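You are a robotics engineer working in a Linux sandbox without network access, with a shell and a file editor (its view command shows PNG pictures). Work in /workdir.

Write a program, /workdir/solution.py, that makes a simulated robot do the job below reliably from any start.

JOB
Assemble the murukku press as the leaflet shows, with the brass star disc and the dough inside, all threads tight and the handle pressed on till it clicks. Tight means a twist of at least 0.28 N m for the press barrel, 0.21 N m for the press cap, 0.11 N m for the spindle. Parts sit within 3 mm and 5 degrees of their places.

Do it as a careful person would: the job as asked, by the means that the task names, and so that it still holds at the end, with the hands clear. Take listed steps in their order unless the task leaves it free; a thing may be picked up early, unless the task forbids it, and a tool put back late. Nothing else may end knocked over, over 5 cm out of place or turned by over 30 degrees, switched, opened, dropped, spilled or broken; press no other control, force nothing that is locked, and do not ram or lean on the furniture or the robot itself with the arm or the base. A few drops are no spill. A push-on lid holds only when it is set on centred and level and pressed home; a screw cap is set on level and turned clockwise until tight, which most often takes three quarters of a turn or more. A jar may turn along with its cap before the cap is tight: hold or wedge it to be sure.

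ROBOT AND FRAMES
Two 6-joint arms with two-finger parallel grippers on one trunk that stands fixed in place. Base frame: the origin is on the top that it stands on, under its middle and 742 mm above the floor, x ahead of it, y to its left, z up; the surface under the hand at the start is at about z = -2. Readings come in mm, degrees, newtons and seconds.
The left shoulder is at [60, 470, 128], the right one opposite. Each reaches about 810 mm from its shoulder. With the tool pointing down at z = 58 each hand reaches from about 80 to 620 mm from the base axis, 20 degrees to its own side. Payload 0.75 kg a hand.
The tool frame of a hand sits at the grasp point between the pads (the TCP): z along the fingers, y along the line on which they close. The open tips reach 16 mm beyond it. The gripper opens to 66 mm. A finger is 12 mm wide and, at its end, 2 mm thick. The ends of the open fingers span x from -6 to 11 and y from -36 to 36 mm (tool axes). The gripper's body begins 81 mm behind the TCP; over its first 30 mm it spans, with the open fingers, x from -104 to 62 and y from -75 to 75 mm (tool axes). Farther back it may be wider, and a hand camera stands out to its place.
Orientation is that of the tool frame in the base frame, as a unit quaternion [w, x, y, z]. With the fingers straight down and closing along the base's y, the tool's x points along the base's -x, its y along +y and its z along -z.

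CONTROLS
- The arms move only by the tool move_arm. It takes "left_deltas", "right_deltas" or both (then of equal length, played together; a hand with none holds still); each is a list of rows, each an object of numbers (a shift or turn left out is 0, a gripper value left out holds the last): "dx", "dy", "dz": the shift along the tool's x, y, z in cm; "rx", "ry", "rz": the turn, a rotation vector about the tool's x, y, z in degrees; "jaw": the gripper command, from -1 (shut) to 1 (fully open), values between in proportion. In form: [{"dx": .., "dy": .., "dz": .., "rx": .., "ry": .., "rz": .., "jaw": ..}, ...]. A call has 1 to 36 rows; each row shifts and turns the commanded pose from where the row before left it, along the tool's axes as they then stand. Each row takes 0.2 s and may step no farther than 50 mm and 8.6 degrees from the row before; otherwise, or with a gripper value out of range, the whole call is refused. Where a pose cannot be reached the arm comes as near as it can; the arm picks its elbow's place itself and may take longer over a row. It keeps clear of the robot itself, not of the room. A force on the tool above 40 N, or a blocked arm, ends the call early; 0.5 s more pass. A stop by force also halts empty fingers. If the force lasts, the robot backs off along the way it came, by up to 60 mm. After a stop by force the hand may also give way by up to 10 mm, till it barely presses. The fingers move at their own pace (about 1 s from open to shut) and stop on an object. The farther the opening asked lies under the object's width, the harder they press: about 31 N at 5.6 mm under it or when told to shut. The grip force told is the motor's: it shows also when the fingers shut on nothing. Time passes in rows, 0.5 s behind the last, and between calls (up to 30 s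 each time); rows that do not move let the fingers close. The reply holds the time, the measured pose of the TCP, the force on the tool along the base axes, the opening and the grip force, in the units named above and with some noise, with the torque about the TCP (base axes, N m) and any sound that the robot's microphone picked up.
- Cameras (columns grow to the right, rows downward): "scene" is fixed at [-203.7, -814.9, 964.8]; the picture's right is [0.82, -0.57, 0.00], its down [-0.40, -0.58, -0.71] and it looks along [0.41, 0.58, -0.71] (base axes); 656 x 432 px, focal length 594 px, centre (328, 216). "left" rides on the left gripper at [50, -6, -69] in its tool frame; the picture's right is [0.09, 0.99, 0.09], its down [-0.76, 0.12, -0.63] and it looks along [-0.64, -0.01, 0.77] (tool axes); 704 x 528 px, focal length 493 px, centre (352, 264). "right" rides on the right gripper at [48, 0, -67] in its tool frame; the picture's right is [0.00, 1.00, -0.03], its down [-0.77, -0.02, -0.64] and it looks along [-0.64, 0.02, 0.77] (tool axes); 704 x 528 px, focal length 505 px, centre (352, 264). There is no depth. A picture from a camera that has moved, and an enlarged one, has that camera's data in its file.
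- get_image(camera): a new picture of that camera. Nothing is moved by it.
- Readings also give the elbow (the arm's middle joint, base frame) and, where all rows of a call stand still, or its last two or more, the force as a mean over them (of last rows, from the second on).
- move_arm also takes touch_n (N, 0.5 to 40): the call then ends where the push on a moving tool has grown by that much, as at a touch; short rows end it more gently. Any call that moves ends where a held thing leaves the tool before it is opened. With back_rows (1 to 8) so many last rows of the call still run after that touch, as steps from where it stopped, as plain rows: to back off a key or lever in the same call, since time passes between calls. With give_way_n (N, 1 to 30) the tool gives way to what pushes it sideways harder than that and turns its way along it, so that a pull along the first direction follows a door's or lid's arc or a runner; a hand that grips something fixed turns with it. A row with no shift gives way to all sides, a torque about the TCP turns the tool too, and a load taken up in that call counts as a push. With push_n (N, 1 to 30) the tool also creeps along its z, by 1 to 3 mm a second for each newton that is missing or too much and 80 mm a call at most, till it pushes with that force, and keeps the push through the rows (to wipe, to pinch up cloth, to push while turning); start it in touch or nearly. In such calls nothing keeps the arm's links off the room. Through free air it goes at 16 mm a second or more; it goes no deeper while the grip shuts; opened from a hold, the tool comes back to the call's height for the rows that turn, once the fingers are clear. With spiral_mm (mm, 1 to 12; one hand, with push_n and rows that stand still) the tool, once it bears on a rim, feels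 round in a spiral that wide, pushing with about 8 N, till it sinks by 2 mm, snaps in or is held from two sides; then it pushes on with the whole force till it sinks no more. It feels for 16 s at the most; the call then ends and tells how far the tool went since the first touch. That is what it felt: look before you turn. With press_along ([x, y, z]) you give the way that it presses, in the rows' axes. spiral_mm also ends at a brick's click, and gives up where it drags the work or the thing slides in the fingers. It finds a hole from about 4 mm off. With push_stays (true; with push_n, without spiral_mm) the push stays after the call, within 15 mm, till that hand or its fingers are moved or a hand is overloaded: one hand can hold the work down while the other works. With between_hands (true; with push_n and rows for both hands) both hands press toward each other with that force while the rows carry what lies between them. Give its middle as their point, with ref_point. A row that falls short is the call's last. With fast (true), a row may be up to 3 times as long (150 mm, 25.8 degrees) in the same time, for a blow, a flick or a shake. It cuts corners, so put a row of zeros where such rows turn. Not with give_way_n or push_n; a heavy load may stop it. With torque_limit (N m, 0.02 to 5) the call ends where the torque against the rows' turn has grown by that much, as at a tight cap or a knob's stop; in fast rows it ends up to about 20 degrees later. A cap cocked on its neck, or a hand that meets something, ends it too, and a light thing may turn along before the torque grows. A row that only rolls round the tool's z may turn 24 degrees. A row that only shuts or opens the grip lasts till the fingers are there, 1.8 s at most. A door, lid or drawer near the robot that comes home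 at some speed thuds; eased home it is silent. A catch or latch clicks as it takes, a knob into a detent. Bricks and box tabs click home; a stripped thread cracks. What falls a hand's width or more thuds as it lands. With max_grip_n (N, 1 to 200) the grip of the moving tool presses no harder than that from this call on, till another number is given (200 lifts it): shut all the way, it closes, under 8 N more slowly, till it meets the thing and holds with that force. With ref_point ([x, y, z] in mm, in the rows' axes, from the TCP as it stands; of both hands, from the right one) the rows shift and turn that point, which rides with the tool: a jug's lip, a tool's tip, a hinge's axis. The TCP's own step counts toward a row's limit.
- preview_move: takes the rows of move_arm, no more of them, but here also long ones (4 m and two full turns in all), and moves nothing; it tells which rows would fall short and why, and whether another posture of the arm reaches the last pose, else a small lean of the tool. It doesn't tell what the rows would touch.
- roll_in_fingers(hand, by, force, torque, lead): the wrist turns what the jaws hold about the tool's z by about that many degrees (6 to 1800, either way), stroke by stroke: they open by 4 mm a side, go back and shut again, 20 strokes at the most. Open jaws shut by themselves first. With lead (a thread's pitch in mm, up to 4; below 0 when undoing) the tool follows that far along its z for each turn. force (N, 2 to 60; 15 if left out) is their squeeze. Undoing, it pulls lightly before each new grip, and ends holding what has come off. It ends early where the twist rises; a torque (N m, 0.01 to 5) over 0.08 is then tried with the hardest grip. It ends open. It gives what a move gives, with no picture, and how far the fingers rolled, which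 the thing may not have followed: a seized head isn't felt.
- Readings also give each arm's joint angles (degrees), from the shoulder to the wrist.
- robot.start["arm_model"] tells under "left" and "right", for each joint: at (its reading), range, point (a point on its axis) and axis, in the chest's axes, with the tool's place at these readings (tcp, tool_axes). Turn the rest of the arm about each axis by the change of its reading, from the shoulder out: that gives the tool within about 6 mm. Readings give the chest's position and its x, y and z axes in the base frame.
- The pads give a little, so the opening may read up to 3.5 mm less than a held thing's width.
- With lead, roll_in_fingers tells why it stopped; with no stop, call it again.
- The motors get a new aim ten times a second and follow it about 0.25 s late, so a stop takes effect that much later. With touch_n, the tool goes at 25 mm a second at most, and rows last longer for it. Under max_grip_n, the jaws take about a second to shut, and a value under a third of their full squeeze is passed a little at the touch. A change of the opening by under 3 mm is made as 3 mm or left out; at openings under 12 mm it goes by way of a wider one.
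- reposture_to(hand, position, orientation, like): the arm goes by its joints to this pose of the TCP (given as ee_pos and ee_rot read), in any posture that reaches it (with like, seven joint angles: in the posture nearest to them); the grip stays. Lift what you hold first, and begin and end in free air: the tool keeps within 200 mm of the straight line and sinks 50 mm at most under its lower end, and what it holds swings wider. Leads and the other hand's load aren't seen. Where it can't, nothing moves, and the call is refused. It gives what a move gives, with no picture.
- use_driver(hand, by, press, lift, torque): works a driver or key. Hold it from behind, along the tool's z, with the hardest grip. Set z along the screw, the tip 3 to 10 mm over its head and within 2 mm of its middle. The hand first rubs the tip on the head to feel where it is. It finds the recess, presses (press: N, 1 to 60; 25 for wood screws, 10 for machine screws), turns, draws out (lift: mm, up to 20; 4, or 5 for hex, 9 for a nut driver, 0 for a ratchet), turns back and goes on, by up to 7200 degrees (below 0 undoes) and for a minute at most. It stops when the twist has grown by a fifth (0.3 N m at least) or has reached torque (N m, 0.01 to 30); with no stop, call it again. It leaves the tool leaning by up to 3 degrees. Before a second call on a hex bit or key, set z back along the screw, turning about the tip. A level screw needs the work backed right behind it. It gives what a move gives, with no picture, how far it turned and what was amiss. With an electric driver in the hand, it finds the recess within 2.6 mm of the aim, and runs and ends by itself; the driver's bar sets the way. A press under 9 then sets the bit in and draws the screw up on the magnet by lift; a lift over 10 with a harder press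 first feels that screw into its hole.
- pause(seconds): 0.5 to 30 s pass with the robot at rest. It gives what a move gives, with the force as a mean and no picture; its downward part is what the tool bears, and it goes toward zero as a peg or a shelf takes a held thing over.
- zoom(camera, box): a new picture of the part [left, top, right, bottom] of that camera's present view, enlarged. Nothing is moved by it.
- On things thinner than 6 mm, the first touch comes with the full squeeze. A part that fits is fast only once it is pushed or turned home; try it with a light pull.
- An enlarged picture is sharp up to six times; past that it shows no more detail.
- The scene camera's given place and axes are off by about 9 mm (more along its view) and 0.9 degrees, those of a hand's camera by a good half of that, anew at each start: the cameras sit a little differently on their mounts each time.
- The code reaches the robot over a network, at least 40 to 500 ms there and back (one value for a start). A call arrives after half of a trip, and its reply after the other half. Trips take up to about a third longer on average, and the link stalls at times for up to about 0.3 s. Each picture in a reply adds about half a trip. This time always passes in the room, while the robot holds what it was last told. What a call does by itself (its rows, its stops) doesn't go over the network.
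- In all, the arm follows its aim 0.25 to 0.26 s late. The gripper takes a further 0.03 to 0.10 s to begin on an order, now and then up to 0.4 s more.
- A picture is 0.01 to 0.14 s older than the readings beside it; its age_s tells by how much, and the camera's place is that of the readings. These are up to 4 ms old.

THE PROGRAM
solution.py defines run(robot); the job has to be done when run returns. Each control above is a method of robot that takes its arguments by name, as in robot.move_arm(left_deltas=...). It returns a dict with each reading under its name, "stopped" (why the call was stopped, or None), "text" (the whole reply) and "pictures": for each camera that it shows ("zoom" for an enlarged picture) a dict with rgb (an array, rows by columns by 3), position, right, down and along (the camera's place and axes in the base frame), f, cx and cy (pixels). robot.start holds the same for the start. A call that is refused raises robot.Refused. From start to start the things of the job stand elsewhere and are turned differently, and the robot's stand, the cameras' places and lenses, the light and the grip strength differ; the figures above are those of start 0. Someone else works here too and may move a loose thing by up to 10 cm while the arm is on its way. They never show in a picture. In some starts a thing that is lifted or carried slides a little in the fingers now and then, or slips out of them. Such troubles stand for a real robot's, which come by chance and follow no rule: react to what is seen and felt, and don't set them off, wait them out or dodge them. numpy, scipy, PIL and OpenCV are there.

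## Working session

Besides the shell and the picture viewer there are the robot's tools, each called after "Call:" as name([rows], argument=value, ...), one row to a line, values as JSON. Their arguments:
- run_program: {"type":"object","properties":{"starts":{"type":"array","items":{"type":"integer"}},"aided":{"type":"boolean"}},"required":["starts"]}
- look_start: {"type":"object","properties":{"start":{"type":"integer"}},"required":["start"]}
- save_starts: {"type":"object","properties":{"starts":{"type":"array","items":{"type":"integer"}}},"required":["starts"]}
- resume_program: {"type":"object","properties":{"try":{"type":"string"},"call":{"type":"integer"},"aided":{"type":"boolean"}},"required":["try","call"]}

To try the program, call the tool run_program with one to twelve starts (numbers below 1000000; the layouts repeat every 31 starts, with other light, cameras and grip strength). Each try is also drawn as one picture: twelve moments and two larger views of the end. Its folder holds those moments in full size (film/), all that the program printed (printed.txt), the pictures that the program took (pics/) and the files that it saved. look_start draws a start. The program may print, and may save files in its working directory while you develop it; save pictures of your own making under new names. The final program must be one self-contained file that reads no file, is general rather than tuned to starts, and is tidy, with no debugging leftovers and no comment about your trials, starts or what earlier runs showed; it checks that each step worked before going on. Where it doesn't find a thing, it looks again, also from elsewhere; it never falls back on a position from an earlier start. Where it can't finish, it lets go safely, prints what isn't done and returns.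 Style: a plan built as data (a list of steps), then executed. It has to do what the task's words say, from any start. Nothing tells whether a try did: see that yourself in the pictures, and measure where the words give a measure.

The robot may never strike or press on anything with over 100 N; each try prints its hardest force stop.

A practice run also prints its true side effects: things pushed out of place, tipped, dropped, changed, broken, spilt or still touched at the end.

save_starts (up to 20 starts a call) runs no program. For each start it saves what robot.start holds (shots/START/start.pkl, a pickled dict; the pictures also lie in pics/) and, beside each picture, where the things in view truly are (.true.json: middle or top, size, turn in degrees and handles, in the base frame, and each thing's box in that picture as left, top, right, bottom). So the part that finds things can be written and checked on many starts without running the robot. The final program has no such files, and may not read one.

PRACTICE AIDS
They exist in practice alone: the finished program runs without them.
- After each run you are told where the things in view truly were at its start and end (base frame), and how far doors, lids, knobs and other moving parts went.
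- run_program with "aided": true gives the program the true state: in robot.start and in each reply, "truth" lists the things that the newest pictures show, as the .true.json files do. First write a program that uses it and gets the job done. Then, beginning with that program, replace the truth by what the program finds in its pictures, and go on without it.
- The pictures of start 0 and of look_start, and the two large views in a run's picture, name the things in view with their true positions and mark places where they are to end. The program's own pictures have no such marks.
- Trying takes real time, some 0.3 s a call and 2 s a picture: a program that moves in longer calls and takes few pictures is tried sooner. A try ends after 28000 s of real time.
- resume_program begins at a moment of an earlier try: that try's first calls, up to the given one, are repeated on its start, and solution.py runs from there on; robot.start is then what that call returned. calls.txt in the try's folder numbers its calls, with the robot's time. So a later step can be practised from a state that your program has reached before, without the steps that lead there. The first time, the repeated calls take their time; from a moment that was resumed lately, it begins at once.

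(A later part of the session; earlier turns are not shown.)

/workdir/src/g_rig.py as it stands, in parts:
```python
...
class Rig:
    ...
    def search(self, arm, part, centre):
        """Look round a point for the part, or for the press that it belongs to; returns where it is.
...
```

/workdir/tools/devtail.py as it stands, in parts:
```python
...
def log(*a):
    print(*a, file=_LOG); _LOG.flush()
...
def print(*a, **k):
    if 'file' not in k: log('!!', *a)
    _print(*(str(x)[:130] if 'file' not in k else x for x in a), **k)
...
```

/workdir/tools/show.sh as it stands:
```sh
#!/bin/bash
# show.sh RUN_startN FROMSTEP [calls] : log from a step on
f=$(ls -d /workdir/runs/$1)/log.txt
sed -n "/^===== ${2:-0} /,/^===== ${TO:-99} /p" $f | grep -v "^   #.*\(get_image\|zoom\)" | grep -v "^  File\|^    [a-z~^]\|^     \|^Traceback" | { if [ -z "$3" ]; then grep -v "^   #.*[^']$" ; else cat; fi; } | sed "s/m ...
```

Call:
run_program(starts=[1004,1066,1035,1097,1013,1044,1001,1002,1003,1005,1006,1007], aided=true)

```text
start 1004: the program ran to its end; ended at 1124 s after 565 calls; force stops 0; side effects: none; picture: runs/111_start1004/film.png
truly, at the start (base frame, mm): press tripod middle [406.0, 44.0, 36.0], turned -127.0 degrees; star disc middle [313.0, 280.0, 9.0], turned 77.0 degrees; dough roll middle [421.0, 394.0, 30.0], turned 55.0 degrees; piston middle [232.0, -154.0, 12.0], turned -141.0 degrees; press barrel middle [451.0, 279.0, 45.0], turned -77.0 degrees; press cap middle [389.0, -187.0, 14.0], turned 20.0 degrees; spindle middle [317.0, -328.0, 52.0], turned 53.0 degrees; wooden handle middle [225.0, -264.0, 9.0], turned 170.0 degrees; disc tray middle [376.0, 329.0, 1.0], turned -87.0 degrees; noodle disc middle [305.0,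 376.0, 9.0], turned -87.0 degrees; spindle tray middle [284.0, -228.0, 13.0], turned -114.0 degrees; murukku press leaflet middle [618.0, 8.0, 128.0], turned -96.0 degrees
truly, at the end (base frame, mm): press tripod middle [144.0, -95.0, 36.0], turned 173.0 degrees; dough roll middle [147.0, -78.0, 100.0], turned -17.0 degrees; piston middle [147.0, -76.0, 144.0], turned -122.0 degrees; press barrel middle [146.0, -75.0, 115.0], turned -21.0 degrees; press cap middle [146.0, -75.0, 168.0], turned 170.0 degrees; spindle middle [146.0, -75.0, 210.0], turned -68.0 degrees; wooden handle middle [146.0, -75.0, 259.0], turned -103.0 degrees; noodle disc middle [305.0, 376.0, 9.0], turned -87.0 degrees; disc tray middle [376.0, 329.0, 1.0], turned -87.0 degrees; spindle tray middle [284.0, -228.0, 13.0], turned -114.0 degrees; napkin middle [256.0, -523.0, 18.0], its own corners [[260.0, -505.0, -5.0], [233.0, -621.0, 3.0], [268.0, -642.0, -5.0], [347.0, -417.0, -5.0]], 30% lying open
ok 565 calls; real 1804 s

start 1066: the program ran to its end; ended at 1222 s after 578 calls; force stops 0; side effects: none; picture: runs/111_start1066/film.png
truly, at the start (base frame, mm): press tripod middle [406.0, 44.0, 36.0], turned -127.0 degrees; star disc middle [313.0, 280.0, 9.0], turned 77.0 degrees; dough roll middle [421.0, 394.0, 30.0], turned 55.0 degrees; piston middle [232.0, -154.0, 12.0], turned -141.0 degrees; press barrel middle [451.0, 279.0, 45.0], turned -77.0 degrees; press cap middle [389.0, -188.0, 14.0], turned 20.0 degrees; spindle middle [317.0, -328.0, 52.0], turned 53.0 degrees; wooden handle middle [225.0, -264.0, 9.0], turned 170.0 degrees; spindle tray middle [284.0, -228.0, 13.0], turned -114.0 degrees; noodle disc middle [305.0, 376.0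, 9.0], turned -87.0 degrees; disc tray middle [376.0, 329.0, 1.0], turned -87.0 degrees; murukku press leaflet middle [618.0, 8.0, 128.0], turned -96.0 degrees
truly, at the end (base frame, mm): press tripod middle [117.0, -114.0, 36.0], turned -170.0 degrees; dough roll middle [114.0, -95.0, 100.0], turned -18.0 degrees; press barrel middle [114.0, -95.0, 115.0], turned -40.0 degrees; press cap middle [114.0, -95.0, 168.0], turned 175.0 degrees; spindle middle [114.0, -95.0, 210.0], turned -109.0 degrees; wooden handle middle [114.0, -95.0, 259.0], turned -99.0 degrees; noodle disc middle [305.0, 376.0, 9.0], turned -87.0 degrees; spindle tray middle [284.0, -228.0, 13.0], turned -114.0 degrees; disc tray middle [376.0, 329.0, 1.0], turned -87.0 degrees; napkin middle [256.0, -523.0, 18.0], its own corners [[260.0, -505.0, -5.0], [233.0, -621.0, 3.0], [268.0, -642.0, -5.0], [347.0, -417.0, -5.0]], 30% lying open
ok 578 calls; real 1803 s

start 1035: the program ran to its end; ended at 949 s after 582 calls; force stops 0; side effects: none; picture: runs/111_start1035/film.png
truly, at the start (base frame, mm): press tripod middle [406.0, 44.0, 36.0], turned -127.0 degrees; star disc middle [313.0, 280.0, 9.0], turned 77.0 degrees; dough roll middle [421.0, 394.0, 30.0], turned 55.0 degrees; piston middle [232.0, -154.0, 12.0], turned -141.0 degrees; press barrel middle [451.0, 279.0, 45.0], turned -77.0 degrees; press cap middle [389.0, -188.0, 14.0], turned 20.0 degrees; spindle middle [317.0, -328.0, 52.0], turned 53.0 degrees; wooden handle middle [225.0, -264.0, 9.0], turned 170.0 degrees; disc tray middle [376.0, 329.0, 1.0], turned -87.0 degrees; noodle disc middle [305.0, 376.0, 9.0], turned -87.0 degrees; spindle tray middle [284.0, -228.0, 13.0], turned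 -114.0 degrees; murukku press leaflet middle [618.0, 8.0, 128.0], turned -96.0 degrees
truly, at the end (base frame, mm): press tripod middle [125.0, -108.0, 36.0], turned -172.0 degrees; dough roll middle [122.0, -89.0, 100.0], turned -22.0 degrees; piston middle [122.0, -88.0, 144.0], turned -116.0 degrees; press barrel middle [122.0, -88.0, 115.0], turned -15.0 degrees; press cap middle [122.0, -88.0, 168.0], turned 155.0 degrees; spindle middle [122.0, -88.0, 210.0], turned -61.0 degrees; wooden handle middle [122.0, -88.0, 259.0], turned -100.0 degrees; noodle disc middle [305.0, 376.0, 9.0], turned -87.0 degrees; spindle tray middle [284.0, -228.0, 13.0], turned -114.0 degrees; disc tray middle [376.0, 329.0, 1.0], turned -87.0 degrees; napkin middle [256.0, -523.0, 18.0], its own corners [[260.0, -505.0, -5.0], [233.0, -621.0, 3.0], [268.0, -642.0, -5.0], [347.0, -417.0, -5.0]], 30% lying open
ok 582 calls; real 1518 s

start 1097: the program ran to its end; ended at 1356 s after 403 calls; force stops 1, the hardest at 40 N; side effects: press dough broken; picture: runs/111_start1097/film.png
truly, at the start (base frame, mm): press tripod middle [406.0, 44.0, 36.0], turned -127.0 degrees; star disc middle [313.0, 280.0, 9.0], turned 77.0 degrees; dough roll middle [421.0, 394.0, 30.0], turned 55.0 degrees; piston middle [232.0, -154.0, 12.0], turned -141.0 degrees; press barrel middle [451.0, 279.0, 45.0], turned -77.0 degrees; press cap middle [389.0, -188.0, 14.0], turned 20.0 degrees; spindle middle [317.0, -328.0, 52.0], turned 53.0 degrees; wooden handle middle [225.0, -264.0, 9.0], turned 170.0 degrees; disc tray middle [376.0, 329.0, 1.0], turned -87.0 degrees; noodle disc middle [305.0, 376.0, 9.0], turned -87.0 degrees; spindle tray middle [284.0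, -228.0, 13.0], turned -114.0 degrees; murukku press leaflet middle [618.0, 8.0, 128.0], turned -96.0 degrees
truly, at the end (base frame, mm): press tripod middle [118.0, -112.0, 36.0], turned 173.0 degrees; star disc middle [120.0, -94.0, 68.0], turned 20.0 degrees; dough roll middle [74.0, 12.0, 12.0], turned -170.0 degrees; piston middle [232.0, -154.0, 12.0], turned -141.0 degrees; press barrel middle [121.0, -93.0, 115.0], turned -31.0 degrees; press cap middle [389.0, -188.0, 14.0], turned 20.0 degrees; spindle middle [317.0, -328.0, 52.0], turned 53.0 degrees; wooden handle middle [225.0, -264.0, 9.0], turned 170.0 degrees; noodle disc middle [305.0, 376.0, 9.0], turned -87.0 degrees; disc tray middle [376.0, 329.0, 1.0], turned -87.0 degrees; spindle tray middle [284.0, -228.0, 13.0], turned -114.0 degrees; napkin middle [256.0, -523.0, 18.0], its own corners [[260.0, -505.0, -5.0], [233.0, -621.0, 3.0], [268.0, -642.0, -5.0], [347.0, -417.0, -5.0]], 30% lying open
put the dough into the barrel: stopped in row 11 (left hand): the held thing left the tool; the commanded pose is now the measured
put the dough into the barrel: the fingers do not get round the dough
put the dough into the barrel: the dough has been moved
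put the dough into the barrel: the dough has been moved
put the dough into the barrel: the dough has been moved
put the dough into the barrel: stopped in row 2 (left hand): the force on the tool passed its limit at 40 N (the readings are from
put the dough into the barrel: the dough has been moved
put the dough into the barrel: the left hand has fallen short
Not done: put the dough into the barrel

start 1013: the program ran to its end; ended at 1201 s after 677 calls; force stops 0; side effects: none; picture: runs/111_start1013/film.png
truly, at the start (base frame, mm): press tripod middle [193.0, -42.0, 33.0], turned -177.0 degrees; star disc middle [139.0, 171.0, 5.0], turned 108.0 degrees; dough roll middle [265.0, 300.0, 26.0], turned -147.0 degrees; piston middle [220.0, -190.0, 8.0], turned -148.0 degrees; press barrel middle [286.0, 201.0, 41.0], turned -132.0 degrees; press cap middle [364.0, -174.0, 10.0], turned -73.0 degrees; spindle middle [375.0, -285.0, 48.0], turned 98.0 degrees; wooden handle middle [251.0, -320.0, 5.0], turned 167.0 degrees; murukku press leaflet middle [516.0, 30.0, 124.0], turned -80.0 degrees; spindle tray middle [285.0, -242.0, 9.0], turned -79.0 degrees; disc tray middle [201.0, 236.0, -3.0], turned -81.0 degrees; noodle disc middle [120.0, 275.0, 5.0], turned -81.0 degrees
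truly, at the end (base frame, mm): press tripod middle [125.0, -101.0, 33.0], turned 130.0 degrees; dough roll middle [140.0, -89.0, 96.0], turned -131.0 degrees; piston middle [139.0, -88.0, 140.0], turned -119.0 degrees; press barrel middle [139.0, -88.0, 111.0], turned -37.0 degrees; press cap middle [139.0, -88.0, 164.0], turned 116.0 degrees; spindle middle [139.0, -88.0, 206.0], turned 24.0 degrees; wooden handle middle [139.0, -88.0, 256.0], turned -98.0 degrees; spindle tray middle [285.0, -244.0, 9.0], turned -79.0 degrees; disc tray middle [201.0, 236.0, -3.0], turned -81.0 degrees; noodle disc middle [120.0, 275.0, 5.0], turned -81.0 degrees; napkin middle [319.0, -528.0, 14.0], its own corners [[317.0, -509.0, -8.0], [326.0, -628.0, -1.0], [364.0, -637.0, -8.0], [374.0, -400.0, -8.0]], 30% lying open; murukku press leaflet middle [516.0, 30.0, 124.0], turned -80.0 degrees
stand the tripod within reach: stopped in row 10 (right hand): the held thing left the tool; the commanded pose is now the measure
set the spindle into the cap: stopped in row 5 (right hand): the held thing left the tool; the commanded pose is now the measured 
ok 677 calls; real 1932 s

start 1044: the program ran to its end; ended at 1308 s after 651 calls; force stops 0; side effects: none; picture: runs/111_start1044/film.png
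truly, at the start (base frame, mm): press tripod middle [193.0, -42.0, 33.0], turned -177.0 degrees; star disc middle [139.0, 171.0, 5.0], turned 108.0 degrees; dough roll middle [265.0, 300.0, 26.0], turned -147.0 degrees; piston middle [220.0, -190.0, 8.0], turned -148.0 degrees; press barrel middle [286.0, 201.0, 41.0], turned -132.0 degrees; press cap middle [364.0, -174.0, 10.0], turned -73.0 degrees; spindle middle [375.0, -285.0, 48.0], turned 98.0 degrees; wooden handle middle [251.0, -320.0, 5.0], turned 167.0 degrees; murukku press leaflet middle [516.0, 30.0, 124.0], turned -80.0 degrees; spindle tray middle [285.0, -242.0, 9.0], turned -79.0 degrees; disc tray middle [201.0, 236.0, -3.0], turned -81.0 degrees; noodle disc middle [120.0, 275.0, 5.0], turned -81.0 degrees
truly, at the end (base frame, mm): press tripod middle [140.0, -103.0, 33.0], turned 141.0 degrees; star disc middle [152.0, -90.0, 64.0], turned 88.0 degrees; dough roll middle [153.0, -89.0, 96.0], turned 121.0 degrees; piston middle [152.0, -89.0, 140.0], turned -104.0 degrees; press barrel middle [153.0, -88.0, 111.0], turned -25.0 degrees; press cap middle [153.0, -88.0, 164.0], turned 136.0 degrees; spindle middle [153.0, -88.0, 206.0], turned 8.0 degrees; wooden handle middle [153.0, -88.0, 256.0], turned -104.0 degrees; spindle tray middle [285.0, -242.0, 9.0], turned -79.0 degrees; disc tray middle [201.0, 236.0, -3.0], turned -81.0 degrees; noodle disc middle [120.0, 275.0, 5.0], turned -81.0 degrees; napkin middle [319.0, -528.0, 14.0], its own corners [[317.0, -509.0, -8.0], [326.0, -628.0, -1.0], [364.0, -637.0, -8.0], [374.0, -400.0, -8.0]], 30% lying open; murukku press leaflet middle [516.0, 30.0, 124.0], turned -80.0 degrees
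ok 651 calls; real 2013 s

start 1001: the program ran to its end; ended at 962 s after 583 calls; force stops 0; side effects: none; picture: runs/111_start1001/film.png
truly, at the start (base frame, mm): press tripod middle [281.0, -25.0, 29.0], turned -16.0 degrees; star disc middle [197.0, 200.0, 5.0], turned -103.0 degrees; dough roll middle [305.0, 332.0, 24.0], turned -70.0 degrees; piston middle [250.0, -293.0, 7.0], turned -179.0 degrees; press barrel middle [340.0, 217.0, 36.0], turned -135.0 degrees; press cap middle [407.0, -269.0, 9.0], turned -142.0 degrees; spindle middle [453.0, -348.0, 43.0], turned -84.0 degrees; wooden handle middle [303.0, -391.0, 4.0], turned 176.0 degrees; disc tray middle [262.0, 255.0, -2.0], turned -83.0 degrees; murukku press leaflet middle [574.0, 34.0, 124.0], turned -82.0 degrees; noodle disc middle [183.0, 297.0, 5.0], turned -83.0 degrees; spindle tray middle [350.0, -318.0, 8.0], turned -75.0 degrees
truly, at the end (base frame, mm): press tripod middle [171.0, -66.0, 29.0], turned -14.0 degrees; dough roll middle [165.0, -83.0, 85.0], turned -115.0 degrees; press barrel middle [167.0, -83.0, 99.0], turned -79.0 degrees; press cap middle [167.0, -83.0, 146.0], turned -18.0 degrees; spindle middle [167.0, -83.0, 183.0], turned -71.0 degrees; wooden handle middle [167.0, -83.0, 227.0], turned -105.0 degrees; spindle tray middle [348.0, -318.0, 8.0], turned -75.0 degrees; noodle disc middle [183.0, 297.0, 5.0], turned -83.0 degrees; disc tray middle [262.0, 255.0, -2.0], turned -83.0 degrees; napkin middle [361.0, -593.0, 15.0], its own corners [[360.0, -575.0, -8.0], [362.0, -694.0, 0.0], [401.0, -705.0, -8.0], [423.0, -469.0, -8.0]], 30% lying open; murukku press leaflet middle [574.0, 34.0, 124.0], turned -82.0 degrees
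ok 583 calls; real 1595 s

start 1002: the program ran to its end; ended at 1090 s after 641 calls; force stops 0; side effects: none; picture: runs/111_start1002/film.png
truly, at the start (base frame, mm): press tripod middle [306.0, 5.0, 35.0], turned 115.0 degrees; star disc middle [252.0, 248.0, 12.0], turned -79.0 degrees; dough roll middle [382.0, 349.0, 31.0], turned 20.0 degrees; piston middle [217.0, -220.0, 14.0], turned -57.0 degrees; press barrel middle [389.0, 207.0, 43.0], turned -29.0 degrees; press cap middle [386.0, -245.0, 15.0], turned 38.0 degrees; spindle middle [374.0, -330.0, 49.0], turned -63.0 degrees; wooden handle middle [260.0, -333.0, 11.0], turned 180.0 degrees; disc tray middle [331.0, 290.0, 5.0], turned -98.0 degrees; noodle disc middle [266.0, 353.0, 12.0], turned -98.0 degrees; spindle tray middle [298.0, -281.0, 15.0], turned -99.0 degrees; murukku press leaflet middle [573.0, 61.0, 131.0], turned -94.0 degrees
truly, at the end (base frame, mm): press tripod middle [149.0, -87.0, 35.0], turned 132.0 degrees; star disc middle [162.0, -75.0, 63.0], turned -118.0 degrees; dough roll middle [162.0, -76.0, 92.0], turned -36.0 degrees; press barrel middle [162.0, -76.0, 105.0], turned 39.0 degrees; press cap middle [162.0, -76.0, 152.0], turned 129.0 degrees; spindle middle [162.0, -76.0, 189.0], turned -154.0 degrees; wooden handle middle [162.0, -76.0, 232.0], turned -104.0 degrees; noodle disc middle [266.0, 353.0, 12.0], turned -98.0 degrees; spindle tray middle [298.0, -281.0, 15.0], turned -99.0 degrees; disc tray middle [331.0, 290.0, 5.0], turned -98.0 degrees; napkin middle [252.0, -527.0, 22.0], its own corners [[254.0, -509.0, -1.0], [234.0, -626.0, 7.0], [269.0, -645.0, -1.0], [337.0, -417.0, -1.0]], 30% lying open; murukku press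 leaflet middle [573.0, 61.0, 131.0], turned -94.0 degrees
stand the tripod within reach: the tripod has been moved
lay the star disc into the ring: stopped in row 7 (left hand): the held thing left the tool; the commanded pose is now the measure
lay the piston on the dough: stopped in row 6 (right hand): the held thing left the tool; the commanded pose is now the measured o
ok 641 calls; real 1687 s

start 1003: the program ran to its end; ended at 1194 s after 728 calls; force stops 0; side effects: none; picture: runs/111_start1003/film.png
truly, at the start (base frame, mm): press tripod middle [350.0, -57.0, 35.0], turned 19.0 degrees; star disc middle [300.0, 204.0, 6.0], turned -98.0 degrees; dough roll middle [421.0, 277.0, 28.0], turned -72.0 degrees; piston middle [270.0, -246.0, 11.0], turned 24.0 degrees; press barrel middle [432.0, 201.0, 43.0], turned -139.0 degrees; press cap middle [404.0, -297.0, 12.0], turned -122.0 degrees; spindle middle [402.0, -375.0, 51.0], turned 129.0 degrees; wooden handle middle [274.0, -373.0, 7.0], turned -24.0 degrees; spindle tray middle [323.0, -319.0, 12.0], turned -102.0 degrees; disc tray middle [376.0, 244.0, -1.0], turned -101.0 degrees; noodle disc middle [319.0, 305.0, 6.0], turned -101.0 degrees; murukku press leaflet middle [620.0, 16.0, 126.0], turned -98.0 degrees
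truly, at the end (base frame, mm): press tripod middle [142.0, -66.0, 35.0], turned 7.0 degrees; dough roll middle [145.0, -88.0, 99.0], turned -91.0 degrees; piston middle [145.0, -85.0, 143.0], turned 54.0 degrees; press barrel middle [145.0, -85.0, 114.0], turned -68.0 degrees; press cap middle [145.0, -85.0, 167.0], turned -180.0 degrees; spindle middle [145.0, -85.0, 209.0], turned -131.0 degrees; wooden handle middle [145.0, -85.0, 258.0], turned 77.0 degrees; noodle disc middle [319.0, 305.0, 6.0], turned -101.0 degrees; spindle tray middle [323.0, -319.0, 12.0], turned -102.0 degrees; disc tray middle [376.0, 244.0, -1.0], turned -101.0 degrees; napkin middle [239.0, -606.0, 16.0], its own corners [[243.0, -587.0, -6.0], [213.0, -703.0, 2.0], [247.0, -724.0, -6.0], [332.0, -502.0, -6.0]], 30% lying open
put the dough into the barrel: stopped in row 9 (left hand): the held thing left the tool; the commanded pose is now the measured 
put the dough into the barrel: the dough does not sit right
set the handle on the spindle: the handle sits askew in the fingers
ok 728 calls; real 1929 s

start 1005: the program ran to its end; ended at 969 s after 608 calls; force stops 0; side effects: none; picture: runs/111_start1005/film.png
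truly, at the start (base frame, mm): press tripod middle [275.0, -9.0, 33.0], turned 40.0 degrees; star disc middle [166.0, 196.0, 9.0], turned -47.0 degrees; dough roll middle [239.0, 350.0, 28.0], turned -180.0 degrees; piston middle [270.0, -245.0, 11.0], turned 151.0 degrees; press barrel middle [292.0, 246.0, 41.0], turned 127.0 degrees; press cap middle [384.0, -234.0, 12.0], turned 89.0 degrees; spindle middle [425.0, -329.0, 47.0], turned 2.0 degrees; wooden handle middle [311.0, -331.0, 8.0], turned -143.0 degrees; spindle tray middle [345.0, -284.0, 12.0], turned -83.0 degrees; murukku press leaflet middle [518.0, 121.0, 127.0], turned -80.0 degrees; disc tray middle [213.0, 270.0, 1.0], turned -72.0 degrees; noodle disc middle [130.0, 299.0, 9.0], turned -72.0 degrees
truly, at the end (base frame, mm): press tripod middle [163.0, -64.0, 33.0], turned 0.0 degrees; dough roll middle [162.0, -83.0, 92.0], turned 35.0 degrees; piston middle [163.0, -82.0, 132.0], turned -180.0 degrees; press barrel middle [163.0, -82.0, 106.0], turned -28.0 degrees; press cap middle [163.0, -82.0, 154.0], turned 45.0 degrees; spindle middle [163.0, -82.0, 193.0], turned 13.0 degrees; wooden handle middle [163.0, -82.0, 239.0], turned -104.0 degrees; spindle tray middle [345.0, -284.0, 12.0], turned -84.0 degrees; disc tray middle [213.0, 270.0, 1.0], turned -72.0 degrees; noodle disc middle [130.0, 299.0, 9.0], turned -72.0 degrees; napkin middle [382.0, -538.0, 18.0], its own corners [[379.0, -520.0, -5.0], [393.0, -638.0, 3.0], [432.0, -646.0, -5.0], [432.0, -408.0, -5.0]], 30% lying open; murukku press leaflet middle [518.0, 121.0, 127.0], turned -80.0 degrees
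ok 608 calls; real 1644 s

start 1006: the program ran to its end; ended at 1006 s after 600 calls; force stops 0; side effects: none; picture: runs/111_start1006/film.png
truly, at the start (base frame, mm): press tripod middle [292.0, 0.0, 39.0], turned 85.0 degrees; star disc middle [242.0, 236.0, 12.0], turned 115.0 degrees; dough roll middle [343.0, 349.0, 33.0], turned 94.0 degrees; piston middle [229.0, -277.0, 16.0], turned -59.0 degrees; press barrel middle [382.0, 221.0, 47.0], turned 105.0 degrees; press cap middle [368.0, -256.0, 17.0], turned 38.0 degrees; spindle middle [394.0, -378.0, 54.0], turned 140.0 degrees; wooden handle middle [289.0, -363.0, 13.0], turned -35.0 degrees; disc tray middle [312.0, 288.0, 5.0], turned -85.0 degrees; noodle disc middle [235.0, 332.0, 12.0], turned -85.0 degrees; murukku press leaflet middle [589.0, -55.0, 132.0], turned -94.0 degrees; spindle tray middle [318.0, -320.0, 17.0], turned -91.0 degrees
truly, at the end (base frame, mm): press tripod middle [130.0, -88.0, 39.0], turned 112.0 degrees; dough roll middle [148.0, -81.0, 100.0], turned 36.0 degrees; piston middle [147.0, -81.0, 142.0], turned -34.0 degrees; press barrel middle [147.0, -81.0, 114.0], turned 78.0 degrees; press cap middle [147.0, -81.0, 165.0], turned 154.0 degrees; spindle middle [147.0, -81.0, 204.0], turned 23.0 degrees; wooden handle middle [147.0, -81.0, 252.0], turned 77.0 degrees; noodle disc middle [235.0, 332.0, 12.0], turned -85.0 degrees; spindle tray middle [318.0, -320.0, 17.0], turned -91.0 degrees; disc tray middle [312.0, 288.0, 5.0], turned -85.0 degrees; napkin middle [271.0, -606.0, 22.0], its own corners [[273.0, -588.0, 0.0], [255.0, -706.0, 7.0], [291.0, -724.0, 0.0], [355.0, -495.0, 0.0]], 30% lying open; murukku press leaflet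 middle [589.0, -55.0, 132.0], turned -94.0 degrees
ok 600 calls; real 1648 s

start 1007: the program ran to its end; ended at 970 s after 595 calls; force stops 0; side effects: none; picture: runs/111_start1007/film.png
truly, at the start (base frame, mm): press tripod middle [353.0, -91.0, 28.0], turned 41.0 degrees; star disc middle [271.0, 166.0, 5.0], turned -69.0 degrees; dough roll middle [356.0, 295.0, 23.0], turned 139.0 degrees; piston middle [248.0, -306.0, 7.0], turned -13.0 degrees; press barrel middle [381.0, 208.0, 36.0], turned -159.0 degrees; press cap middle [382.0, -337.0, 8.0], turned 164.0 degrees; spindle middle [370.0, -404.0, 42.0], turned -76.0 degrees; wooden handle middle [294.0, -395.0, 4.0], turned -84.0 degrees; disc tray middle [326.0, 227.0, -3.0], turned -79.0 degrees; murukku press leaflet middle [587.0, -66.0, 124.0], turned -89.0 degrees; noodle disc middle [251.0, 267.0, 5.0], turned -79.0 degrees; spindle tray middle [326.0, -362.0, 8.0], turned -102.0 degrees
truly, at the end (base frame, mm): press tripod middle [152.0, -84.0, 28.0], turned 105.0 degrees; dough roll middle [170.0, -80.0, 84.0], turned 84.0 degrees; press barrel middle [169.0, -80.0, 97.0], turned 56.0 degrees; press cap middle [169.0, -80.0, 143.0], turned -85.0 degrees; spindle middle [169.0, -80.0, 180.0], turned -34.0 degrees; wooden handle middle [169.0, -80.0, 223.0], turned -102.0 degrees; noodle disc middle [252.0, 269.0, 5.0], turned -80.0 degrees; spindle tray middle [326.0, -362.0, 8.0], turned -102.0 degrees; disc tray middle [327.0, 228.0, -3.0], turned -80.0 degrees; napkin middle [303.0, -629.0, 14.0], its own corners [[304.0, -610.0, -8.0], [294.0, -729.0, 0.0], [331.0, -744.0, -8.0], [378.0, -511.0, -8.0]], 30% lying open; murukku press leaflet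 middle [587.0, -66.0, 124.0], turned -89.0 degrees
ok 595 calls; real 1636 s
```

```bash
cd /workdir && cp -r src tmp/src_111 && W=170 TO=6 tools/show.sh 111_start1097 5 | grep -v "seen  |" | head -70; awk '/===== 5 /,0' runs/111_start1097/log.txt | grep -B8 -m1 "^!!" | cut -c1-200
```

```text
===== 5 put the dough into the barrel
 seen barrel:0.98/0.8 | cost 227.7 s 1.074 table -2.9 new [] .4s
 seen dough:0.91/0.9 | cost 230.8 s 1.074 table -3.0 new [] .3s
 settled 1 calls, miss [-.59 .49 -.42 .2 .33 -.2 ]
 settled 1 calls, miss [-.54 -.07 -.1 -.01 .14 .56]
 LOAD dough foot [26.25 -.17 63.46] lean [-26.29 -.02] moved [4.46 -.53 6.06] q .36 .93 3 vs truth (([2.82, 3.18, 2.01]), 1)
 seen barrel:0.96/0.8 | cost 239.6 s 1.074 table -2.8 new [] .5s
!! put the dough into the barrel: stopped in row 11 (left hand): the held thing left the tool; the commanded pose is now the measured one
 seen | cost 239.6 s 1.074 table -2.8 new [] 11.2s
 MISSED dough 272
== checkpoint miss 272 real 1042 s
 seen tripod:0.87/1.0 barrel:0.96/0.9 piston:0.97/1.0 | cost 243.9 s 1.074 table -3.0 new [] 12.2s
 MISSED dough 275
== checkpoint miss 275 real 1077 s
 seen tripod:0.84/0.8 barrel:0.99/0.6 dough:0.91/1.0 | cost 244.6 s 1.074 table -3.0 new ['dough'] 13.3s
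 seen dough:0.93/1.0 | cost 245.5 s 1.074 table -3.0 new ['dough'] 8.0s
 seen dough:0.89/1.0 | cost 244.7 s 1.074 table -3.0 new [] .5s
 settled 1 calls, miss [1.09 -.92 .32 .05 -.24 .2 ]
 MOVED dough roll [72.0, 25.0, 18.0] [68.0, 15.0, 12.0] 90
!! put the dough into the barrel: the fingers do not get round the dough
 seen | cost 244.7 s 1.074 table -3.0 new [] 9.0s
 MISSED dough 292
== checkpoint miss 292 real 1197 s
 seen tripod:0.85/0.7 | cost 246.2 s 1.074 table -3.0 new [] 17.1s
 MISSED dough 295
== checkpoint miss 295 real 1228 s
 seen | cost 246.2 s 1.074 table -3.0 new [] 11.6s
 MISSED dough 297
 seen dough:0.80/1.0 | cost 246.6 s 1.074 table -3.0 new ['dough'] 12.6s
 seen | cost 246.6 s 1.074 table -3.0 new [] 9.7s
 MISSED dough 302
 seen | cost 246.6 s 1.074 table -3.0 new [] 15.6s
 MISSED dough 305
 seen dough:0.74/1.0 | cost 289.6 s 1.073 table -2.9 new [] 1.7s
!! put the dough into the barrel: the dough has been moved
 seen tripod:0.88/0.9 | cost 289.6 s 1.074 table -2.9 new [] 13.2s
 MISSED dough 313
 seen | cost 289.6 s 1.074 table -2.9 new [] 15.7s
 MISSED dough 316
 seen dough:0.76/1.0 | cost 297.6 s 1.073 table -2.9 new [] 1.7s
!! put the dough into the barrel: the dough has been moved
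 seen | cost 297.6 s 1.073 table -2.9 new [] 10.3s
 MISSED dough 324
 seen | cost 297.6 s 1.073 table -2.9 new [] 14.7s
 MISSED dough 327
 seen dough:0.76/1.0 | cost 303.8 s 1.073 table -2.9 new [] 1.9s
!! put the dough into the barrel: the dough has been moved
 seen | cost 303.8 s 1.073 table -2.9 new [] 11.0s
 MISSED dough 335
 seen | cost 303.8 s 1.073 table -2.9 new [] 15.0s
 MISSED dough 338
 seen dough:0.75/1.0 | cost 308.7 s 1.073 table -2.9 new [] 1.9s
 settled 2 calls, miss [-.66 -.44 .02 .06 -.07 .07]
!! put the dough into the barrel: stopped in row 2 (left hand): the force on the tool passed its limit at 40 N (the readings are from after the stop); the commanded pose 
 seen | cost 308.7 s 1.073 table -2.9 new [] 9.8s
 MISSED dough 351
 seen | cost 308.7 s 1.073 table -2.9 new [] 14.7s
 MISSED dough 354
 seen | cost 308.7 s 1.073 table -2.9 new [] 15.9s
 MISSED dough 356
 seen | cost 308.7 s 1.073 table -2.9 new [] 10.4s
 MISSED dough 358
 seen | cost 308.7 s 1.073 table -2.9 new [] 15.9s
 MISSED dough 360
 seen | cost 308.7 s 1.073 table -2.9 new [] 9.9s
 MISSED dough 362
 seen | cost 308.7 s 1.073 table -2.9 new [] 13.0s
 MISSED dough 364
 seen | cost 308.7 s 1.073 table -2.9 new [] 13.6s
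 MISSED dough 366
   #262 t568 move_a {'left_deltas': 2, 'max_grip_n': 4.0} p[414.4, 395.1, 61.2] F[-0.2, 0.8, 1.4] M[0.02, 0.36, 0.08] o40.0 g3.2  
   #263 t570 move_a {'left_deltas': 5} p[416.1, 395.2, 86.1] F[3.8, 0.8, -11.3] M[-0.19, -0.34, 0.03] o42.5 g2.1  
   #264 t581 move_a {'left_deltas': 36} p[144.3, 72.0, 243.2] F[1.3, -2.0, -8.9] M[-0.35, -0.05, 0.11] o42.5 g2.3  
   #265 t583 move_a {'left_deltas': 4} p[141.5, 68.8, 267.2] F[-4.7, 11.7, -8.8] M[-0.13, -0.12, 0.12] o42.5 g1.8  
   #266 get_image {'camera': 'left'} 
  LOAD dough foot [26.25 -0.17 63.46] lean [-26.29  -0.02] moved [ 4.46 -0.53  6.06] q 0.36 0.93 3 vs truth (array([2.82, 3.18, 2.01]), 1)
  seen barrel:0.96/0.8 | cost 239.6 s 1.074 table -2.8 new [] slack [-0.44 -0.02  0.09 -0.01  0.05 -0.06] 0.5s
   #267 t587 move_a {'left_deltas': 15} p[125.5, -48.4, 244.0] F[-0.6, 0.3, -0.4] M[-0.1, -0.16, 0.0] o23.0 g0.0 STOP:stopped in row 11 (left hand): the held thing left the tool; the commanded pose is
!! put the dough into the barrel: stopped in row 11 (left hand): the held thing left the tool; the commanded pose is now the measured one
```

View /workdir/runs/111_start1097/film.png

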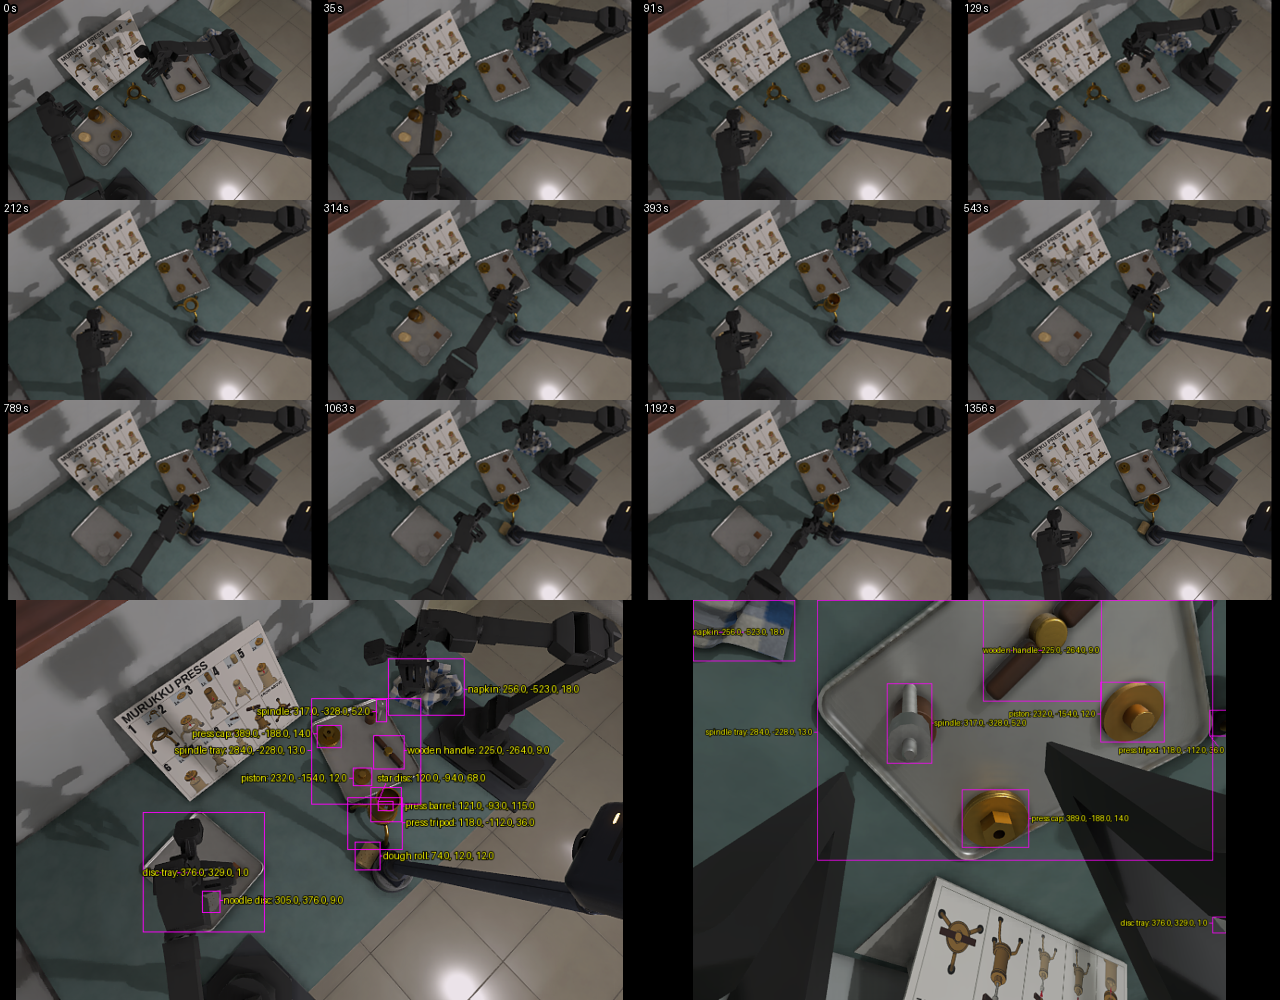

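```bash
cd /workdir && cat > tools/doughgrip.py <<'E'
import re,glob,sys
rows=[]
for f in sorted(sum([glob.glob(f'runs/{p}*/log.txt') for p in sys.argv[1:]],[])):
    t=open(f).read()
    if '===== 5 ' not in t: continue
    s=t.split('===== 5 ')[1].split('=====')[0]
    m=re.search(r' s (\d\.\d+)',s)
    if not m: continue
    L=s.splitlines(); idx=[i for i,l in enumerate(L) if re.search(r"'max_grip_n': [3-7]\.",l)]
    if not idx: continue
    out=[]
    for l in L[idx[0]:]:
        g=re.search(r' o([\d.]+) g([\d.]+)',l)
        if g:
            if "200.0}" in l: break
            out.append(('*' if 'max_grip' in l else '')+f"{g[1]}/{g[2]}"+('!' if 'STOP' in l else ''))
        k=re.search(r'LOAD.*moved \[(.*?)\]',l)
        if k: out.append('<%.0f>'%float(k[1].split()[2]))
        if l.startswith('!!'): out.append('LOST' if 'left the' in l else 'F'); break
    rows.append((float(m[1]),f.split('/')[1].replace('start',''),out[:9]+[o for o in out[9:] if o in('LOST','F')]))
for s,r,o in sorted(rows): print(f'{s:.2f} {43*s:.1f}',r,' '.join(o))
E
python tools/doughgrip.py 102 109 110 111 068 062 | cut -c1-130
```

```text
0.92 39.6 062_93 *36.8/1.8! *36.4/2.7 *36.4/2.6 *36.4/2.2 *36.4/2.0 *36.4/2.5 36.4/2.8 36.4/1.5 <1>
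0.92 39.6 062_88 *36.8/1.9! *35.5/3.2 35.5/2.8 35.5/3.0 <0> 35.5/2.8 <-0> 35.5/3.4 35.5/2.8
0.92 39.7 109_1023 *37.7/1.5 *36.7/2.0 *36.7/2.3 *36.7/1.8 *36.7/2.1 *36.7/2.4 36.7/1.8 36.7/2.0 <1>
0.92 39.7 110_1023 *36.7/2.1! *35.7/2.7 *35.7/2.3 *35.7/2.3 *35.7/2.4 *35.7/2.7 35.7/2.2 35.7/2.4 <0>
0.94 40.5 068_108 *37.6/1.6! *36.8/2.7 *36.8/2.7 *36.8/1.8 *36.8/2.1 *36.8/2.0 36.8/2.5 36.8/2.3 <-0>
0.94 40.5 068_112 *38.2/1.7 *34.8/3.9 35.0/5.4 35.0/5.2 <0> 35.0/4.5 <-0> 35.0/4.7 35.0/5.0
0.94 40.5 109_170 *37.7/1.5! *35.1/5.2 34.8/4.4 34.8/4.7 <0> 34.8/4.1 <-0> 34.8/4.5 34.8/4.6
0.94 40.5 111_1007 *38.0/1.2! *35.6/4.0 35.4/4.1 35.4/3.1 <1> 35.4/3.7 <-0> 35.4/3.0 35.4/4.2
0.95 40.8 111_1002 *37.8/1.3! *34.9/4.9 34.9/4.5 34.9/4.7 <0> 34.9/4.9 <-0> 34.9/5.4 34.9/4.9
0.95 40.9 102_165 *37.9/2.4! *37.1/2.8 *37.1/2.3 *37.1/2.4 *37.1/2.2 *37.1/2.7 37.1/2.3 37.1/2.9 <-0>
0.95 41.0 109_1057 *38.0/2.4! *35.0/4.8 35.0/5.5 35.0/5.4 <1> 35.0/5.0 <-0> 35.0/5.5 35.0/5.4
0.96 41.2 110_1041 *40.0/2.5! *35.0/5.2 35.0/4.9 35.0/5.0 <3> 35.0/5.1 <-0> 35.0/4.9 35.0/5.6
0.96 41.2 102_164 *38.5/2.1! *37.0/3.5 36.6/3.0 36.6/2.5 <-1> 36.6/3.0 <-0> 36.6/2.8 36.6/3.2
0.96 41.2 111_1001 *38.2/2.2! *37.4/2.6 *37.4/2.6 *37.4/2.6 *37.4/2.7 *37.4/2.1 37.4/2.4 37.4/2.8 <0>
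0.96 41.3 110_1103 *39.9/0.2! *35.8/4.0 35.8/4.1 35.8/4.6 <-0> 35.8/4.8 <-0> 35.8/4.5 35.8/4.1
0.96 41.5 102_163 *38.9/1.5! *37.4/3.4 37.4/3.1 37.1/3.2 37.1/2.6 <-0> 37.1/2.5 <-0> 37.1/2.8
0.96 41.5 109_1000 *38.8/1.7! *35.0/3.4 35.6/4.9 35.6/4.5 <-0> 35.6/4.8 <-0> 35.6/4.8 35.6/4.7
0.97 41.6 110_1031 *39.5/1.6 *35.8/3.4 36.2/4.0 36.2/4.0 36.2/3.8 <-1> 36.2/3.8 <-0> 36.2/4.2
0.98 42.2 062_87 *39.2/2.1! *34.2/1.3 *35.6/5.8 35.6/5.9 35.6/5.9 <-0> 35.6/5.4 <-0> 35.6/5.8
0.98 42.2 109_1110 *39.7/2.0! *38.1/3.4 37.8/2.6 37.8/3.2 <0> 37.8/2.8 <-0> 37.8/3.0 37.8/2.4
0.98 42.3 062_95 *39.2/2.2! *36.2/5.1 36.2/5.2 36.2/5.2 <-0> 36.1/5.0 <1> 36.1/4.7 36.1/4.8
0.99 42.7 111_1005 *40.5/1.6 *36.0/1.4 *36.5/4.8 36.5/5.0 36.5/4.9 36.5/4.3 <-0> 36.5/4.4 <-0>
0.99 42.7 102_168 *40.0/2.2! *38.2/2.5 *38.2/3.1 38.2/2.0 38.2/3.0 <-0> 38.2/2.6 <-0> 38.2/2.7
1.01 43.3 062_86 *40.3/1.6! *39.4/2.3 *39.4/1.7 *39.4/2.3 *39.4/2.1 *39.4/2.5 39.4/2.9 39.4/2.5 <0>
1.01 43.3 109_1109 *40.7/0.9! *38.0/4.6 38.0/3.9 38.0/3.9 <-0> 38.0/3.9 <-0> 38.0/4.2 38.0/4.0
1.01 43.3 110_1078 *41.4/0.0! *37.3/1.0 *37.8/4.5 37.8/4.1 37.8/4.5 <-0> 37.8/4.2 <-0> 37.8/4.3
1.02 43.7 062_85 *41.0/1.9! *38.0/4.5 38.0/4.3 38.0/5.0 <0> 38.0/4.9 <-0> 38.0/4.2 38.0/4.3
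1.02 43.7 068_116 *40.9/1.4! *38.6/2.6 *38.9/4.0 38.6/3.6 38.6/3.7 <-0> 38.6/3.3 <-0> 38.6/3.5
1.03 44.1 102_169 *41.7/1.8! *40.9/2.2 *40.9/1.9 *40.9/1.9 *40.9/2.2 *40.9/2.0 40.6/1.9 40.6/2.4 <1>
1.03 44.2 102_161 *41.1/2.0! *38.1/4.7 38.1/4.8 38.1/4.7 <0> 38.1/4.0 <0> 38.1/4.6 38.1/5.1
1.03 44.2 111_1006 *41.0/1.8! *40.1/2.6 *40.1/2.2 *40.1/2.2 *40.1/2.4 *40.1/2.1 40.1/2.0 40.1/2.6 <1>
1.03 44.2 102_162 *41.1/1.4! *40.8/1.9 *40.8/1.9 *40.8/2.0 *40.8/2.0 *40.8/1.8 40.8/1.4 40.8/1.7 <-1>
1.04 44.5 102_171 *41.8/1.3! *39.2/4.0 39.2/3.3 39.2/3.7 <-1> 39.2/4.1 <-0> 39.2/3.0 39.2/3.6
1.04 44.7 068_109 *41.8/1.5! *38.9/5.2 38.9/4.6 38.9/4.4 38.9/4.6 <-0> 38.6/4.3 <0> 38.6/4.2
1.04 44.8 110_1059 *41.8/1.4! *38.0/2.2 *38.3/4.7 38.3/5.0 38.3/4.7 <3> 38.3/4.9 <0> 38.3/5.0
1.05 45.1 062_89 *42.2/1.8! *39.1/4.7 39.1/4.1 39.1/3.9 <-1> 39.1/3.6 <-0> 39.1/3.6 39.1/4.0
1.05 45.1 068_110 *42.1/1.9! *41.4/1.9 *41.4/2.4 *41.4/2.1 *41.4/2.2 *41.4/1.6 41.4/1.8 41.4/1.3 <0>
1.05 45.1 102_172 *42.2/1.7! *38.6/6.3 38.4/5.7 38.4/5.3 <-0> 38.4/5.6 <-0> 38.4/5.2 38.4/5.6
1.06 45.5 062_92 *43.2/1.4! *39.9/5.3 39.6/4.4 39.6/4.2 <3> 39.6/3.7 <0> 39.6/3.8 <-0>
1.06 45.5 109_1115 *43.0/0.9! *39.3/11.0 39.1/5.1 38.9/4.7 <2> 38.9/5.0 <0> 38.9/4.8 38.9/4.8
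1.06 45.5 062_84 *42.9/1.5! *41.9/2.0 *41.9/2.4 *41.9/2.1 *41.9/1.9 *41.9/2.3 41.9/2.2 41.9/1.9 <0>
1.06 45.5 068_115 *42.9/1.5! *42.4/1.8 *42.4/2.0 *42.4/1.7 *42.4/1.7 *42.4/1.3 42.4/1.9 42.4/1.6 42.4/2.1
1.06 45.5 110_1076 *42.9/2.4! *40.0/6.3 39.4/4.3 39.4/4.6 <0> 39.4/4.1 <-0> 39.4/4.5 <-0>
1.06 45.7 062_91 *42.7/1.6! *39.2/6.3 38.9/4.8 38.9/5.2 <-1> 38.9/5.1 <-0> 38.9/5.2 38.9/5.3
1.06 45.7 062_94 *43.0/1.6! *39.0/5.5 39.0/5.4 39.0/4.8 <-0> 39.0/5.1 <-0> 39.0/4.8 39.0/4.8
1.06 45.7 109_1083 *43.2/2.0! *40.5/4.0 40.1/3.5 40.1/4.1 <-1> 40.1/4.1 <-0> 40.1/4.2 40.1/3.9
1.06 45.8 110_1027 *43.3/1.5! *39.5/2.0 *40.3/4.0 40.3/3.9 40.3/3.9 <0> 40.3/3.7 <-0> 40.3/3.8
1.07 45.8 109_1058 *43.2/1.5! *38.6/3.9 39.3/5.9 39.3/4.9 39.3/6.0 <-1> 39.3/5.0 <0> 39.3/5.1
1.07 46.1 062_90 *43.0/1.8! *39.9/5.1 39.9/4.5 39.9/4.7 <-1> 39.9/4.6 <-0> 39.9/4.3 39.9/4.7
1.07 46.1 109_1066 *43.1/1.8! *38.6/2.9 39.3/5.3 39.3/5.5 39.3/5.6 <-0> 39.3/6.2 <-0> 39.3/5.9
1.07 46.1 110_1066 *43.1/1.5! *42.4/2.6 *42.4/2.0 *42.4/2.4 *42.4/2.0 *42.4/2.6 42.4/2.5 42.4/2.2 42.4/1.9
1.07 46.1 111_1004 *44.2/1.3 *40.5/3.7 40.2/3.4 40.2/3.7 40.2/4.1 <-1> 40.2/3.9 <-0> 40.2/3.7
1.07 46.1 111_1066 *43.1/1.7! *39.3/3.4 39.7/5.2 39.7/5.8 39.7/5.0 <-0> 39.7/4.9 <-0> 39.7/5.4
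1.07 46.2 068_113 *43.0/1.4! *42.5/2.0 *42.5/1.7 *42.5/2.0 *42.5/2.0 *42.5/1.7 42.5/2.4 42.5/2.3 <-1>
1.07 46.2 068_114 *43.2/2.5! *39.3/9.6 39.6/5.5 39.6/5.2 <0> 39.6/5.4 <-0> 39.6/5.8 39.6/5.4
1.07 46.2 109_1043 *43.1/1.8! *40.3/4.9 40.3/3.8 40.3/4.2 <-1> 40.3/4.4 <-0> 40.3/4.4 40.3/4.2
1.07 46.2 110_1043 *43.1/2.1! *41.6/3.0 41.6/2.3 41.6/2.8 <-1> 41.6/2.7 <-0> 41.6/2.9 41.6/2.2
1.07 46.2 111_1097 *43.2/1.7! *40.0/3.2 42.5/2.1 42.5/2.3 42.5/1.8 <6> 23.0/0.0! LOST
1.07 46.2 102_167 *42.9/1.4! *40.3/4.0 14.8/0.0! LOST
1.07 46.2 110_1013 *43.1/1.3! *42.6/2.0 *42.6/1.6 *42.6/1.9 *42.6/1.9 *42.6/2.0 42.6/1.8 42.6/1.8 <-0>
1.07 46.2 111_1035 *43.4/0.9! *42.0/2.0 *42.0/2.5 *42.0/2.6 *42.0/2.5 *42.0/2.6 42.0/1.9 42.0/2.1 42.0/2.1
1.08 46.3 111_1013 *43.1/1.4! *42.1/2.3 *42.1/2.3 *42.1/3.0 42.1/2.6 42.0/2.1 <0> 42.1/2.3 <0>
1.08 46.3 111_1044 *43.0/1.4! *39.5/5.7 39.2/5.7 39.2/5.2 <-0> 39.2/4.9 <-0> 39.2/5.1 39.2/5.4
1.08 46.3 111_1003 *43.2/1.4! *42.4/2.4 *42.4/2.5 *42.4/2.8 *42.4/2.2 *42.4/2.3 42.4/2.6 26.5/0.0! LOST
1.08 46.4 102_166 *43.4/1.1! *42.7/2.2 *42.7/2.4 *42.7/2.0 *42.7/2.6 *42.7/2.0 42.7/2.1 42.7/2.9 <0>
```

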